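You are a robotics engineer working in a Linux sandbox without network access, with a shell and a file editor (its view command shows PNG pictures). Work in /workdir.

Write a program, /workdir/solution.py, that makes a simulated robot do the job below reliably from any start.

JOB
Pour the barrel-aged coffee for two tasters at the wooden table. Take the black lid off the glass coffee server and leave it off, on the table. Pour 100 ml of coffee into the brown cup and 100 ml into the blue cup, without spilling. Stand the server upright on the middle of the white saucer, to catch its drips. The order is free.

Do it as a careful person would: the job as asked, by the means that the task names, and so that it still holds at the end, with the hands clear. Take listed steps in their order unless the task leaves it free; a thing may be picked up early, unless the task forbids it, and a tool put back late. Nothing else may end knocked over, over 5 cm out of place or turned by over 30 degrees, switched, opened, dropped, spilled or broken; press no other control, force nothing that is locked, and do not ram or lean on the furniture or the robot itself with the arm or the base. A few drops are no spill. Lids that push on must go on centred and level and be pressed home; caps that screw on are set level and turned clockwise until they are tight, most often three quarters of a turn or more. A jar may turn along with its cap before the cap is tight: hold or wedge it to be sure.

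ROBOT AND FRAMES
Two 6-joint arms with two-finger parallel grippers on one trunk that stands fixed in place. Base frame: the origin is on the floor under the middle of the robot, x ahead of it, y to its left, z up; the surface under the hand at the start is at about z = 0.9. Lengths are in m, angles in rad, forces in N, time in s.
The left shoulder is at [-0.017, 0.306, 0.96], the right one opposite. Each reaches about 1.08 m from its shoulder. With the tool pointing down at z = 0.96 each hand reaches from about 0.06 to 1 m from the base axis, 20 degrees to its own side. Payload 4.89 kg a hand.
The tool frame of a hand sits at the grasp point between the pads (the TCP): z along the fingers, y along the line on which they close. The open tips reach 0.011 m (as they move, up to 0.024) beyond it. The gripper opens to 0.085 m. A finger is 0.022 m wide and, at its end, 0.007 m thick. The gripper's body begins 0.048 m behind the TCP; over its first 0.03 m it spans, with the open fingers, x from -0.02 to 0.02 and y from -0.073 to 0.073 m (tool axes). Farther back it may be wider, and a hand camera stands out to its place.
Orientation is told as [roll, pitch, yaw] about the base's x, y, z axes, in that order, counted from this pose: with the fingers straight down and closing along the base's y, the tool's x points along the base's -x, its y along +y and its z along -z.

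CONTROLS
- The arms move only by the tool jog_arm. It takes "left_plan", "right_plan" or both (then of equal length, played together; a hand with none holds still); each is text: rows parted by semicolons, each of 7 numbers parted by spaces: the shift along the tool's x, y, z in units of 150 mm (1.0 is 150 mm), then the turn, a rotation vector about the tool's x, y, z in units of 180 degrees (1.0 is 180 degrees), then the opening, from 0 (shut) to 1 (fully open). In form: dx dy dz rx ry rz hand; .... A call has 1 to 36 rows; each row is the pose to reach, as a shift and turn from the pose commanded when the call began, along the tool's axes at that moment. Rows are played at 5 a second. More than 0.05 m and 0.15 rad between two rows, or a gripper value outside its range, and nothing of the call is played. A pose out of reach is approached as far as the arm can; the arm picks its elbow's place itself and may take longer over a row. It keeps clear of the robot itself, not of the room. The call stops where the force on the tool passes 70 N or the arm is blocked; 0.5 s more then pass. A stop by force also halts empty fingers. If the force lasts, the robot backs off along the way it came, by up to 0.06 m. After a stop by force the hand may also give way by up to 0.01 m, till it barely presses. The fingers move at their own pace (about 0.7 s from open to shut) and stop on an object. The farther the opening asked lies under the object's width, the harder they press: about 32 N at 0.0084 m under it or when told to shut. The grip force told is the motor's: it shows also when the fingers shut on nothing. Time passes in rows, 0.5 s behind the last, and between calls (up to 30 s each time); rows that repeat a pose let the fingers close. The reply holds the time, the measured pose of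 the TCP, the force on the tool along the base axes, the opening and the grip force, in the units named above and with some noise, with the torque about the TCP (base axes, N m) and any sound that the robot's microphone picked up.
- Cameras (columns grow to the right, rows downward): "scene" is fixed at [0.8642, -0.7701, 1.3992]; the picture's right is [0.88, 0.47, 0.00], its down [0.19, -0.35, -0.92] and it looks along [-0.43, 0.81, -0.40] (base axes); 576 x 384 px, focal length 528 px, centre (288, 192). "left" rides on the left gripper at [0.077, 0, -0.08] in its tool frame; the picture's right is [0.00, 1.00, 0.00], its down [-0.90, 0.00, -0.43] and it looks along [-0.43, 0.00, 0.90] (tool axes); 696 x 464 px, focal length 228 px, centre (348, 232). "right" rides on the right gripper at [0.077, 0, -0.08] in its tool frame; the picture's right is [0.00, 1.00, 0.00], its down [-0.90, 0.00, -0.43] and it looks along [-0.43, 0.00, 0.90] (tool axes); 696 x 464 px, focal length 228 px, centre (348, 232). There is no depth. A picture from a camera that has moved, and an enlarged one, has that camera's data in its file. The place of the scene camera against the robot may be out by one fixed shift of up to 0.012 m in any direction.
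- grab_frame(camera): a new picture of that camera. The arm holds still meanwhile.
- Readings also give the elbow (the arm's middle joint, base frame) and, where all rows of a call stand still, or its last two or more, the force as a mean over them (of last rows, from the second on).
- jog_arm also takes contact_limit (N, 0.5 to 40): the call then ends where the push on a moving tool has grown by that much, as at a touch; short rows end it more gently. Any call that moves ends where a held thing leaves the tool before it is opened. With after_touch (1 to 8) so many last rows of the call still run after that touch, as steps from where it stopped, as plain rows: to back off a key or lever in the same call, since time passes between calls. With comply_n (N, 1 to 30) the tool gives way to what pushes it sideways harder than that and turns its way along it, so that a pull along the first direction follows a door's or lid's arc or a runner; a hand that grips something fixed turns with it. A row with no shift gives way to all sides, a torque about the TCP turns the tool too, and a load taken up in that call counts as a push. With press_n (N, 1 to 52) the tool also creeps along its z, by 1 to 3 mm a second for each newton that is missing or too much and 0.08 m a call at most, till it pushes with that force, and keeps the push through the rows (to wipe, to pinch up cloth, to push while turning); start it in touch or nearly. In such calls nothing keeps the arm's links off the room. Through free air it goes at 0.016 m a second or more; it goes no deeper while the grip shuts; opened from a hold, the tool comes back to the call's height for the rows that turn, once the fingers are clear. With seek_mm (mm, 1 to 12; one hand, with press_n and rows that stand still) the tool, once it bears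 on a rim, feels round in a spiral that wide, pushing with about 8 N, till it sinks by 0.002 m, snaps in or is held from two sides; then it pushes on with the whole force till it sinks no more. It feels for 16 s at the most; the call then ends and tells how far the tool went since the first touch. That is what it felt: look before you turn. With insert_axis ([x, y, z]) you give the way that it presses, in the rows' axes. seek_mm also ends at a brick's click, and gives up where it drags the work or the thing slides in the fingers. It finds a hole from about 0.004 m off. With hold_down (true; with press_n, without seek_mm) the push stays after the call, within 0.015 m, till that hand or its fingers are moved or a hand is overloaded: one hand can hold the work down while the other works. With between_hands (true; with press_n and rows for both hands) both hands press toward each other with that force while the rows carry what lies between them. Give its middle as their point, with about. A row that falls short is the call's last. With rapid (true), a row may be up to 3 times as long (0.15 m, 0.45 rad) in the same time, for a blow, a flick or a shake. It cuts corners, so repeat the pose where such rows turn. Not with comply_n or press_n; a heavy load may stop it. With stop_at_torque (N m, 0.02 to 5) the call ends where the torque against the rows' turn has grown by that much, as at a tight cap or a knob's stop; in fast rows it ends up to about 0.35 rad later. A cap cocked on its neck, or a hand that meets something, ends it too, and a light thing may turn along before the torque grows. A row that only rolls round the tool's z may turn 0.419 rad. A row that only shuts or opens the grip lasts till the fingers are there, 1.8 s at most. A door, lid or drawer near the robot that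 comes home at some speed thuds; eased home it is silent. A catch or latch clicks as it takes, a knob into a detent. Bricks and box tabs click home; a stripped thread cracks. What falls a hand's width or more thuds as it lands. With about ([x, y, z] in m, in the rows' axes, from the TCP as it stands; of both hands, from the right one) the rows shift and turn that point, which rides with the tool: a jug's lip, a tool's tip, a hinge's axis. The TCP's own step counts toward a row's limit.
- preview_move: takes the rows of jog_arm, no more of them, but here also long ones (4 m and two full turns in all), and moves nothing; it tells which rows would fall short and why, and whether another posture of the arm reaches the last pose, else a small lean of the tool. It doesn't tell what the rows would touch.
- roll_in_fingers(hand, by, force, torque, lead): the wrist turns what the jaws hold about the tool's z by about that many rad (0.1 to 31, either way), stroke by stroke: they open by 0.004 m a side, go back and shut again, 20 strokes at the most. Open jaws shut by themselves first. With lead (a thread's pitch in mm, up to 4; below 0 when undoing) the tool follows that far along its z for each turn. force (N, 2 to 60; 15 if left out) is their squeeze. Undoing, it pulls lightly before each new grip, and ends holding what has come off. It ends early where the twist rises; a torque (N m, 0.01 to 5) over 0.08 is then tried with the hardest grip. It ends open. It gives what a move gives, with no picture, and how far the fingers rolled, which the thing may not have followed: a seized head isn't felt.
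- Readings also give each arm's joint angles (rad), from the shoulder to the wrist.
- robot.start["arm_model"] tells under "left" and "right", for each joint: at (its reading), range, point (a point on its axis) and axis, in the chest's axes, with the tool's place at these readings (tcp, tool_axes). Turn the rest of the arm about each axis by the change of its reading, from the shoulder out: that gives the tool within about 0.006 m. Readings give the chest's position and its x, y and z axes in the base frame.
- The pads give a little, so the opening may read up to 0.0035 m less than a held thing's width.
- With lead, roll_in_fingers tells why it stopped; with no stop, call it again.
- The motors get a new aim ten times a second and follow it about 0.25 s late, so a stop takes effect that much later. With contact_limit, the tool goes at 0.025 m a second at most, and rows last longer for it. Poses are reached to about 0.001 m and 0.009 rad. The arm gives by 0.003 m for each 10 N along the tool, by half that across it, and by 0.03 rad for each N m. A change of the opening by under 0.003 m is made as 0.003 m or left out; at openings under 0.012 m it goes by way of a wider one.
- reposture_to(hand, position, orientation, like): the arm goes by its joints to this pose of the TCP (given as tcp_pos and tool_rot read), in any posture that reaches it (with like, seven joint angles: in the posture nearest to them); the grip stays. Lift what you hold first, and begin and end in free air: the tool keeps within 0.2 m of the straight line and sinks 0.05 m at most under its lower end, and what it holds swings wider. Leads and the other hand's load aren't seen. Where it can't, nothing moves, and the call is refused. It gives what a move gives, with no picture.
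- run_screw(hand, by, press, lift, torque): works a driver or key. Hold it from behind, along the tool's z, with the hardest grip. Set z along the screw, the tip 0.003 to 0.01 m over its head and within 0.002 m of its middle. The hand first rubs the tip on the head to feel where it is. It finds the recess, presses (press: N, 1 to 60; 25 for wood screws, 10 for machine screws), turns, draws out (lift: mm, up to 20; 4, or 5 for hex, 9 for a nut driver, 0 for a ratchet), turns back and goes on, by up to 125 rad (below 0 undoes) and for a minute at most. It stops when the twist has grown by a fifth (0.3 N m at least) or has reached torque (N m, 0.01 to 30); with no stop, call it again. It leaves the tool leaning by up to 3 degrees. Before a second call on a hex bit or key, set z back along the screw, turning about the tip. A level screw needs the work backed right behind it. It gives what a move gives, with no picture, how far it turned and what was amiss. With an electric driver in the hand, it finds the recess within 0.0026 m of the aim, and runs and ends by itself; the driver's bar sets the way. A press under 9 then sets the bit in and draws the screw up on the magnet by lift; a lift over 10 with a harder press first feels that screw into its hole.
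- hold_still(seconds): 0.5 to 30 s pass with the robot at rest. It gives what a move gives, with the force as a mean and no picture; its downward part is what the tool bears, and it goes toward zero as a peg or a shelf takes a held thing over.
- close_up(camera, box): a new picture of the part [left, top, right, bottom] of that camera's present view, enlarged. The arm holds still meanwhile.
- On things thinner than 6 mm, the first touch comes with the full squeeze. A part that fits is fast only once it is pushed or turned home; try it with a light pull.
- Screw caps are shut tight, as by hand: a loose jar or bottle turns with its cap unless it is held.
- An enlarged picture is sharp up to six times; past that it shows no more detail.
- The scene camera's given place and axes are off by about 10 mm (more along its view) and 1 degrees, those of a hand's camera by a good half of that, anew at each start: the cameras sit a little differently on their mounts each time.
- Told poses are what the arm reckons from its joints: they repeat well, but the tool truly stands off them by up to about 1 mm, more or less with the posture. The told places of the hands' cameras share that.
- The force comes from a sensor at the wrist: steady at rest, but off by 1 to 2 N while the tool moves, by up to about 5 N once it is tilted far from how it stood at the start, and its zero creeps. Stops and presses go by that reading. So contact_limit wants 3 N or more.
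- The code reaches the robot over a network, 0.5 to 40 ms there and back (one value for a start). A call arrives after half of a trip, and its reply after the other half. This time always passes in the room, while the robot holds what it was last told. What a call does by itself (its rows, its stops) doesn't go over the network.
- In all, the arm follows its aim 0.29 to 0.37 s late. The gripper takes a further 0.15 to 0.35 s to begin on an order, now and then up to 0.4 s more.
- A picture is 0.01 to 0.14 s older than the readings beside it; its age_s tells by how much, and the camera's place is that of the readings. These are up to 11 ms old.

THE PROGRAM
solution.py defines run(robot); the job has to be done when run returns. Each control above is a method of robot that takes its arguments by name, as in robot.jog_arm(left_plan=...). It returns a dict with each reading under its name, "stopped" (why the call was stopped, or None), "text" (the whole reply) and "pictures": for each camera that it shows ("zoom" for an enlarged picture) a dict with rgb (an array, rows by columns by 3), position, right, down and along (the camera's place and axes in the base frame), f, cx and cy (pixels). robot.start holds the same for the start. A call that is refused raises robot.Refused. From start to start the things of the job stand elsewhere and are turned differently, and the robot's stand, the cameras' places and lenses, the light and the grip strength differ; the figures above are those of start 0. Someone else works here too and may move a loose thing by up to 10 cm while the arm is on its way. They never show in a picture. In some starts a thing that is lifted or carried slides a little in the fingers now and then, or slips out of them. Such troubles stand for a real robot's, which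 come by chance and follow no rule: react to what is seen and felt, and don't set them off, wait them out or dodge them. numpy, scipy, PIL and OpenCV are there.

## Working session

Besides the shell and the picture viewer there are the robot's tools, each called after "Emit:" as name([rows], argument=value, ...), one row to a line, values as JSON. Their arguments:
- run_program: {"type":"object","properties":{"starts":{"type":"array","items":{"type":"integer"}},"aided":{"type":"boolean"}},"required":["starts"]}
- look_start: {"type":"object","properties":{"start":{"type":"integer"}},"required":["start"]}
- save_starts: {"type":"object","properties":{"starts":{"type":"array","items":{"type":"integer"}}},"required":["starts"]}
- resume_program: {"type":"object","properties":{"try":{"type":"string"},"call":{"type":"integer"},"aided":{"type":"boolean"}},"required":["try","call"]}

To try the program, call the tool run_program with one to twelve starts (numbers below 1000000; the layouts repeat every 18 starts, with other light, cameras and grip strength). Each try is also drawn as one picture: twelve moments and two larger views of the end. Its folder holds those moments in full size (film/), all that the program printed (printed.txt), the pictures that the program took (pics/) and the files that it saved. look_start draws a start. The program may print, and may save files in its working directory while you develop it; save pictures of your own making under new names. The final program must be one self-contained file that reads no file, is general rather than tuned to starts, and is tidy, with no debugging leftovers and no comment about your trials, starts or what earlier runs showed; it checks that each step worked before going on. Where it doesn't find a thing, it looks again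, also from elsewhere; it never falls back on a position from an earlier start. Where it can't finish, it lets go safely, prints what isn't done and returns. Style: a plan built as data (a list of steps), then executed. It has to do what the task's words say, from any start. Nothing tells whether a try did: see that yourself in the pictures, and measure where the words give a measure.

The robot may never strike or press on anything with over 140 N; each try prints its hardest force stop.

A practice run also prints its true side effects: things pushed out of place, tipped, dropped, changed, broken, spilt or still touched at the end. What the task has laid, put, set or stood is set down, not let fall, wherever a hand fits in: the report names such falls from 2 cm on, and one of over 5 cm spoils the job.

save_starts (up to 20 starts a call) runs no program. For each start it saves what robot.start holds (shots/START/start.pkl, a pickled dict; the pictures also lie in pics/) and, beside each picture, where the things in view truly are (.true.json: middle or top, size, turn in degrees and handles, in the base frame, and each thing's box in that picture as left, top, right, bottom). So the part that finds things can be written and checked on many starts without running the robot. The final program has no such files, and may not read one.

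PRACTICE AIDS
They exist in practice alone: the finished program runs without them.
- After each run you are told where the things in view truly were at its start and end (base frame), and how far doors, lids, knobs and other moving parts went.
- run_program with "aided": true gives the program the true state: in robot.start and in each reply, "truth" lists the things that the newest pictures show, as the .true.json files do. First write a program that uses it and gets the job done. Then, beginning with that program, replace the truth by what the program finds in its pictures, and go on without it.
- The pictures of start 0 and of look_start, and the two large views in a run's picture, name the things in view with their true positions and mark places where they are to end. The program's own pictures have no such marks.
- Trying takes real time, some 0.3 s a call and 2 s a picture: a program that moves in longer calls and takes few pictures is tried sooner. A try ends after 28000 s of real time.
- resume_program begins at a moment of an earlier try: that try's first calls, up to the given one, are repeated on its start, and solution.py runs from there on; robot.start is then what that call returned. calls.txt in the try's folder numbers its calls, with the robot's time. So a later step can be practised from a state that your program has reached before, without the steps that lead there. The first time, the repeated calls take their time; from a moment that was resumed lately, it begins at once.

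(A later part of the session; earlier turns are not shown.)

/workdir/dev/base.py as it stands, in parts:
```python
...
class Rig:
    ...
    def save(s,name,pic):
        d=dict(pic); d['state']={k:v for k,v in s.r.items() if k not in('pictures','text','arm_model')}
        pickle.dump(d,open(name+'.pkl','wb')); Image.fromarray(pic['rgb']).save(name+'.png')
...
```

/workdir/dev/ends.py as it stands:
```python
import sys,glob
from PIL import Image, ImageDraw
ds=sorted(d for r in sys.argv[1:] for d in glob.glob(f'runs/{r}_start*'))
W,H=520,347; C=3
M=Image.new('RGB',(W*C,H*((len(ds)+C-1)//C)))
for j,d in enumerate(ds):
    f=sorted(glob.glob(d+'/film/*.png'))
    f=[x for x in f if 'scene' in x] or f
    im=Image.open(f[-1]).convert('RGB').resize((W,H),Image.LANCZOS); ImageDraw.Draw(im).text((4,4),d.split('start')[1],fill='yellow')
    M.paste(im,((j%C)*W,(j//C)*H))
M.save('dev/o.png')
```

View /workdir/runs/069_start1045/film.png

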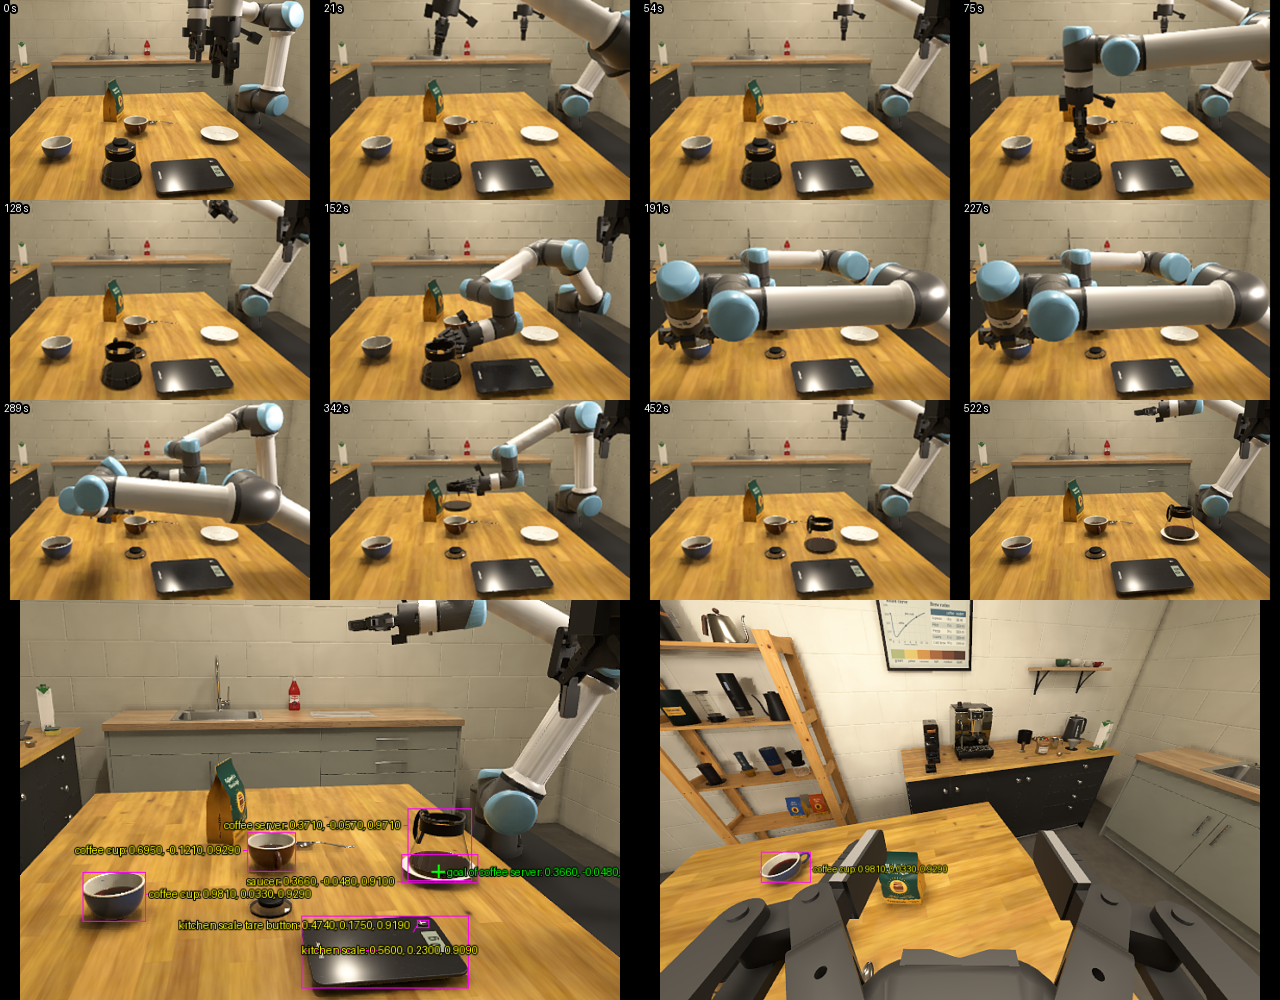

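```bash
cd /workdir && python3 dev/ends.py 069; ls runs/068_start1029; wc -l runs/068_start1029/calls.txt; cut -c1-200 runs/068_start1029/calls.txt | grep -n -i "contact\|touch\|stop" | head -40; sed -n 1,5p runs/068_start1029/calls.txt | cut -c1-300
```

```text
calls.txt
film
film.png
pics
printed.txt
solution.py
288 runs/068_start1029/calls.txt
1 0.1 s preview_move
2 2.4 s jog_arm
3 2.4 s preview_move
4 4.5 s jog_arm
5 4.5 s preview_move
```

View /workdir/dev/o.png

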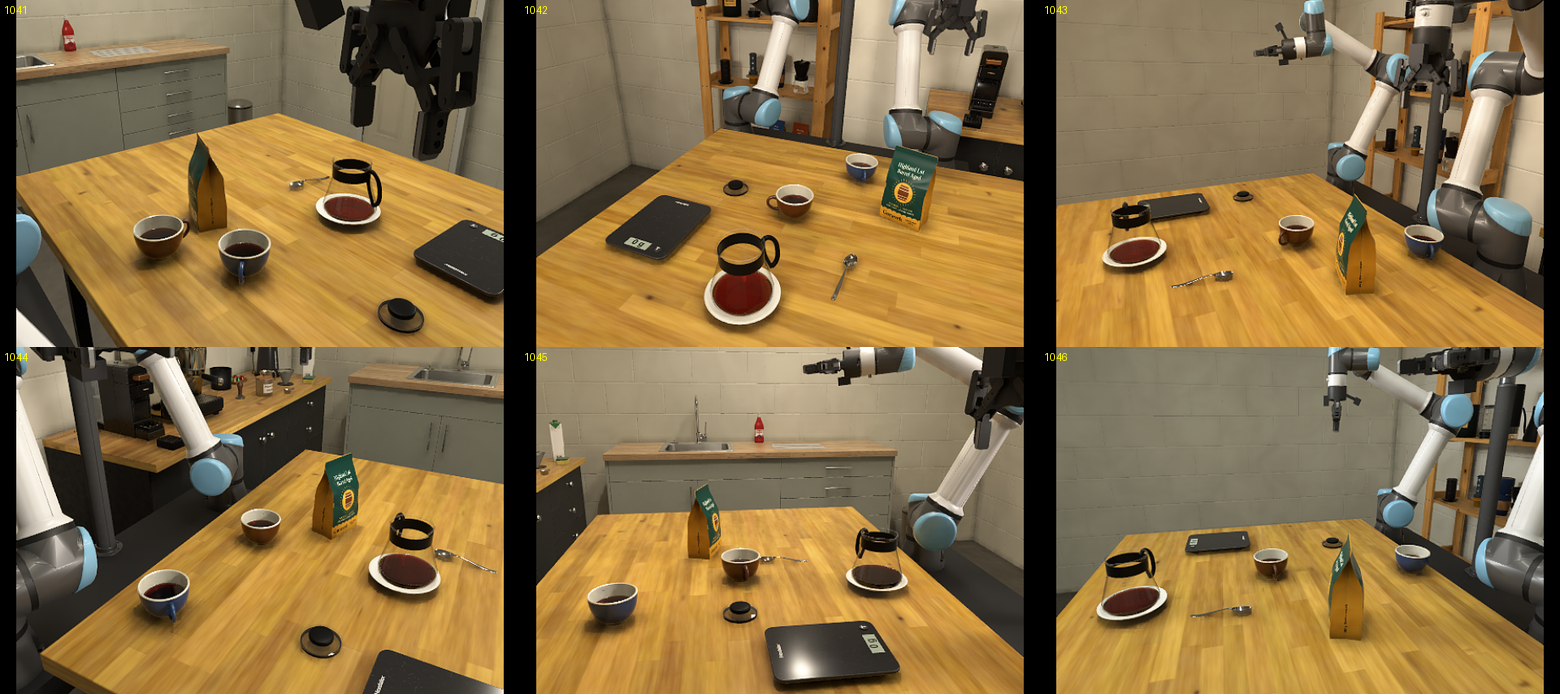

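View /workdir/runs/068_start1029/film.png

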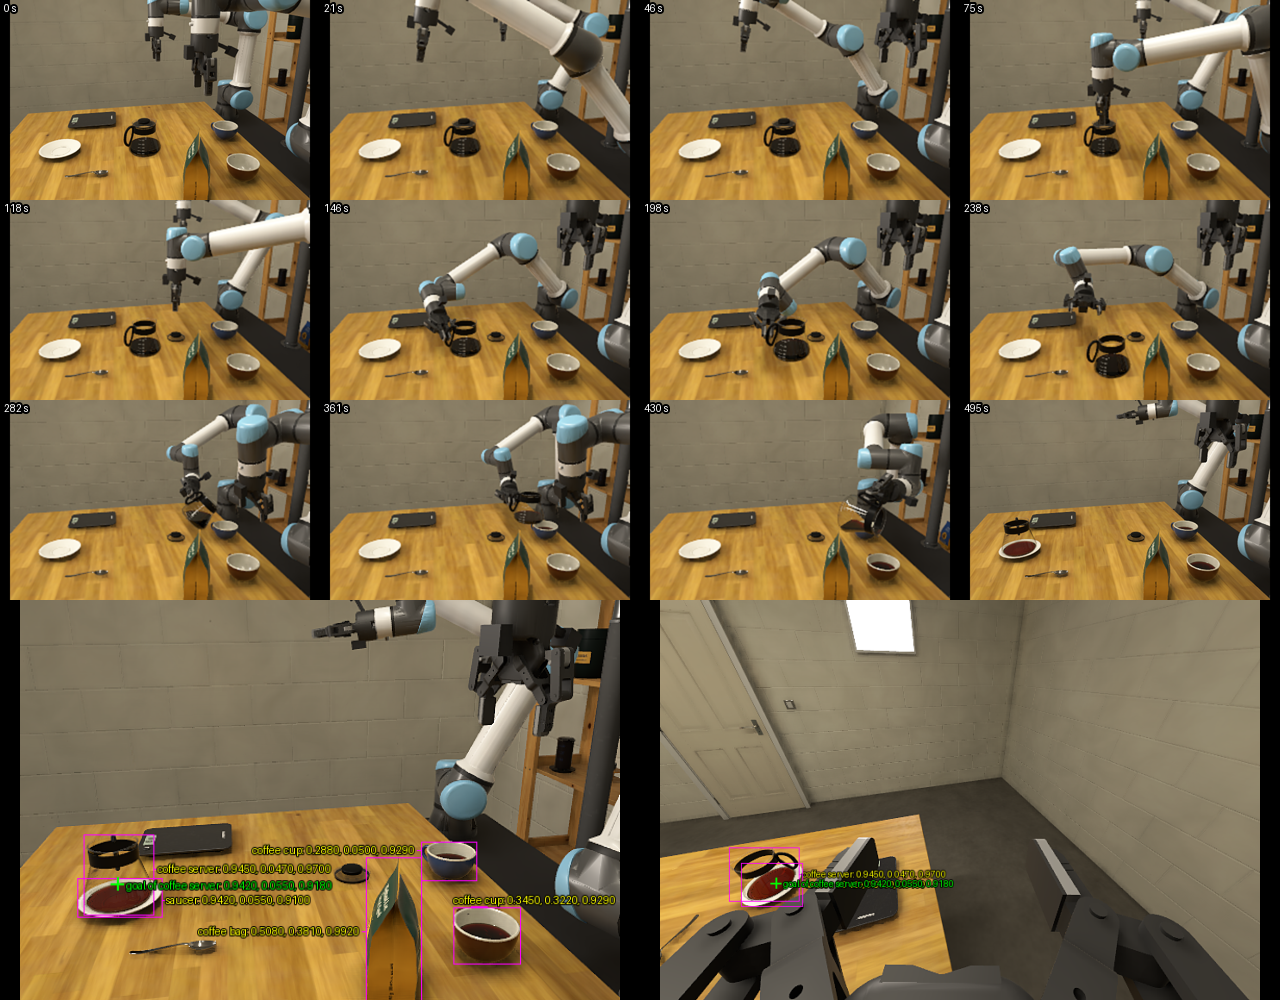

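```bash
cd /workdir && awk '$2>140 && $2<242' runs/068_start1029/calls.txt | grep -v preview | tr '\n' ';'; echo; ls runs/068_start1029/pics | grep png | tr '\n' ' '
```

```text
74 140.3 s jog_arm;75 142.4 s jog_arm;77 143.9 s jog_arm;78 146.0 s jog_arm;80 149.3 s jog_arm;82 152.4 s jog_arm;83 154.4 s hold_still;84 154.5 s grab_frame;86 157.1 s jog_arm;88 160.0 s jog_arm;89 160.0 s grab_frame;91 162.4 s jog_arm;93 164.3 s jog_arm;95 165.8 s jog_arm;97 167.7 s jog_arm;98 167.7 s grab_frame;99 197.7 s grab_frame;101 200.6 s jog_arm;102 200.6 s grab_frame;104 203.5 s jog_arm;106 205.5 s jog_arm;108 207.0 s jog_arm;109 209.1 s jog_arm;111 210.8 s jog_arm;112 212.6 s jog_arm;114 215.1 s jog_arm;115 217.6 s jog_arm;116 217.7 s grab_frame;118 219.9 s jog_arm;120 225.2 s jog_arm;122 230.9 s jog_arm;123 232.6 s reposture_to;125 237.5 s jog_arm;126 237.6 s grab_frame;128 240.0 s jog_arm;129 240.0 s grab_frame;131 241.4 s jog_arm;
000_left.png 000_right.png 000_scene.png 008_left.png 011_left.png 015_left.png 019_left.png 022_left.png 028_right.png 032_right.png 035_right.png 039_right.png 042_right.png 049_left.png 070_left.png 079_right.png 082_right.png 101_right.png 106_right.png 116_right.png 117_right.png 121_right.png 136_right.png 148_right.png 151_right.png 168_right.png 176_left.png 177_right.png 178_zoom.png 182_zoom.png 185_zoom.png 188_zoom.png 191_zoom.png 194_zoom.png 198_zoom.png 201_zoom.png 204_zoom.png 207_zoom.png 209_zoom.png 213_zoom.png 215_zoom.png 218_zoom.png 220_zoom.png 223_zoom.png 226_zoom.png 229_zoom.png 231_zoom.png 234_zoom.png 236_zoom.png 240_right.png 247_left.png 248_right.png 249_zoom.png 253_zoom.png 256_zoom.png 259_zoom.png 261_zoom.png 264_zoom.png 267_zoom.png 270_zoom.png 272_zoom.png 275_zoom.png 277_zoom.png 280_zoom.png 283_zoom.png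 286_zoom.png 288_zoom.png 291_right.png 299_left.png 300_right.png 312_right.png 313_left.png 
```

```bash
cd /workdir && python3 -c "
from PIL import Image, ImageDraw
ns=['082','101','106','116','117','121']
W,H=522,348
o=Image.new('RGB',(W*3,H*2))
for i,n in enumerate(ns):
    im=Image.open(f'runs/068_start1029/pics/{n}_right.png').convert('RGB').resize((W,H))
    ImageDraw.Draw(im).text((4,4),n,fill='yellow')
    o.paste(im,(i%3*W,i//3*H))
o.save('dev/o2.png')
"
```

```text
(no output)
```

View /workdir/dev/o2.png

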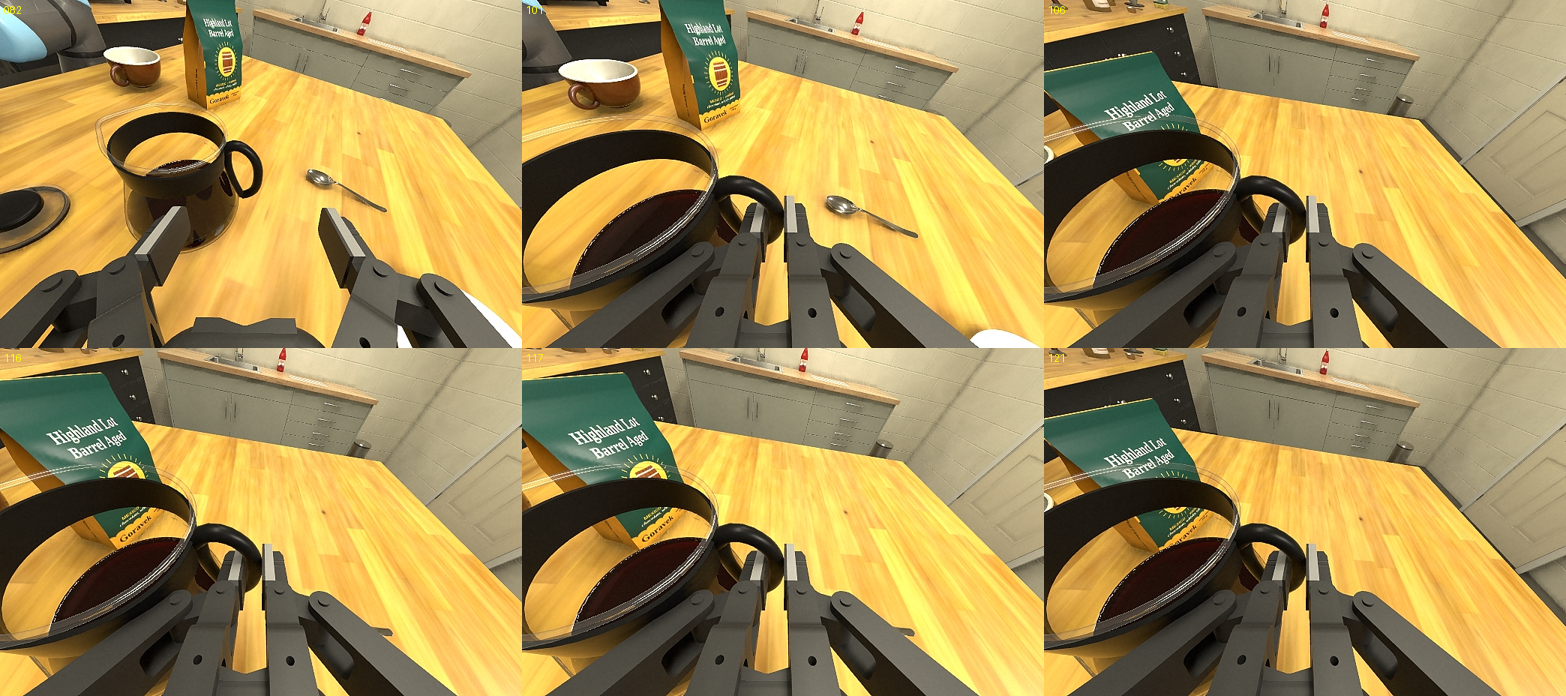

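```bash
cd /workdir && ls runs/069_start1045/pics | grep png | grep -v zoom | tr '\n' ' '; echo; grep -n "^LOOSE\|LOOSE =" solution.py; grep "grab_frame" runs/069_start1045/calls.txt | tr '\n' ';'
```

```text
000_left.png 000_right.png 000_scene.png 008_left.png 011_left.png 015_left.png 019_left.png 022_left.png 028_right.png 032_right.png 035_right.png 039_right.png 042_right.png 049_left.png 070_left.png 083_right.png 086_right.png 105_right.png 113_left.png 114_right.png 169_right.png 179_left.png 180_right.png 219_right.png 220_right.png 228_right.png 241_right.png 248_left.png 251_left.png 254_left.png 258_left.png 261_left.png 269_right.png 273_right.png 276_right.png 279_right.png 282_right.png 291_right.png 294_right.png 309_right.png 316_left.png 317_right.png 330_right.png 331_left.png 
955:LOOSE = rad(13)  # a swing of the server in the fingers that calls for a new grip
7 7.2 s grab_frame;10 11.4 s grab_frame;13 14.9 s grab_frame;16 21.2 s grab_frame;19 25.3 s grab_frame;24 31.9 s grab_frame;27 36.0 s grab_frame;30 39.5 s grab_frame;33 45.8 s grab_frame;36 50.0 s grab_frame;41 68.0 s grab_frame;58 87.8 s grab_frame;68 134.4 s grab_frame;71 136.8 s grab_frame;87 160.7 s grab_frame;94 175.1 s grab_frame;95 175.2 s grab_frame;144 247.4 s grab_frame;153 266.8 s grab_frame;154 266.9 s grab_frame;189 323.9 s grab_frame;190 324.6 s grab_frame;197 347.5 s grab_frame;209 362.5 s grab_frame;216 370.9 s grab_frame;219 375.0 s grab_frame;222 378.6 s grab_frame;225 384.9 s grab_frame;228 389.0 s grab_frame;236 402.9 s grab_frame;239 407.0 s grab_frame;242 410.5 s grab_frame;245 416.8 s grab_frame;248 420.9 s grab_frame;256 461.8 s grab_frame;259 464.0 s grab_frame;273 486.4 s grab_frame;280 497.0 s grab_frame;281 497.1 s grab_frame;293 512.7 s grab_frame;294 513.1 s grab_frame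;
```

```bash
cd /workdir && python3 -c "
from PIL import Image, ImageDraw
ns=['105','169','180','219','228','309']
W,H=522,348
o=Image.new('RGB',(W*3,H*2))
for i,n in enumerate(ns):
    im=Image.open(f'runs/069_start1045/pics/{n}_right.png').convert('RGB').resize((W,H))
    ImageDraw.Draw(im).text((4,4),n,fill='yellow')
    o.paste(im,(i%3*W,i//3*H))
o.save('dev/o2.png')
"; cmp solution.py dev/final_068.py && cmp solution.py runs/069_start1046/solution.py && echo same; grep -n -i "truth\|open(\|debug\|pickle\|start [0-9]\|trial" solution.py
```

```text
same
```

View /workdir/dev/o2.png

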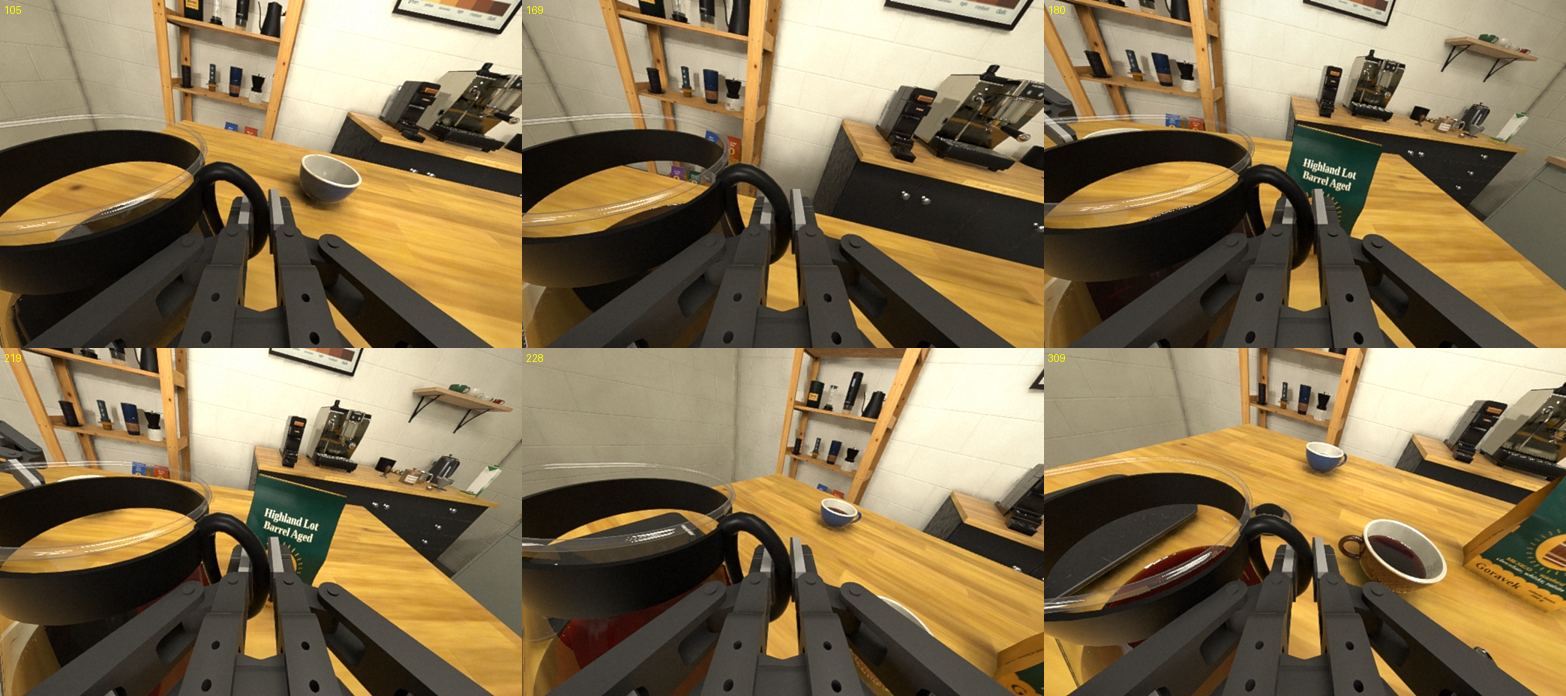

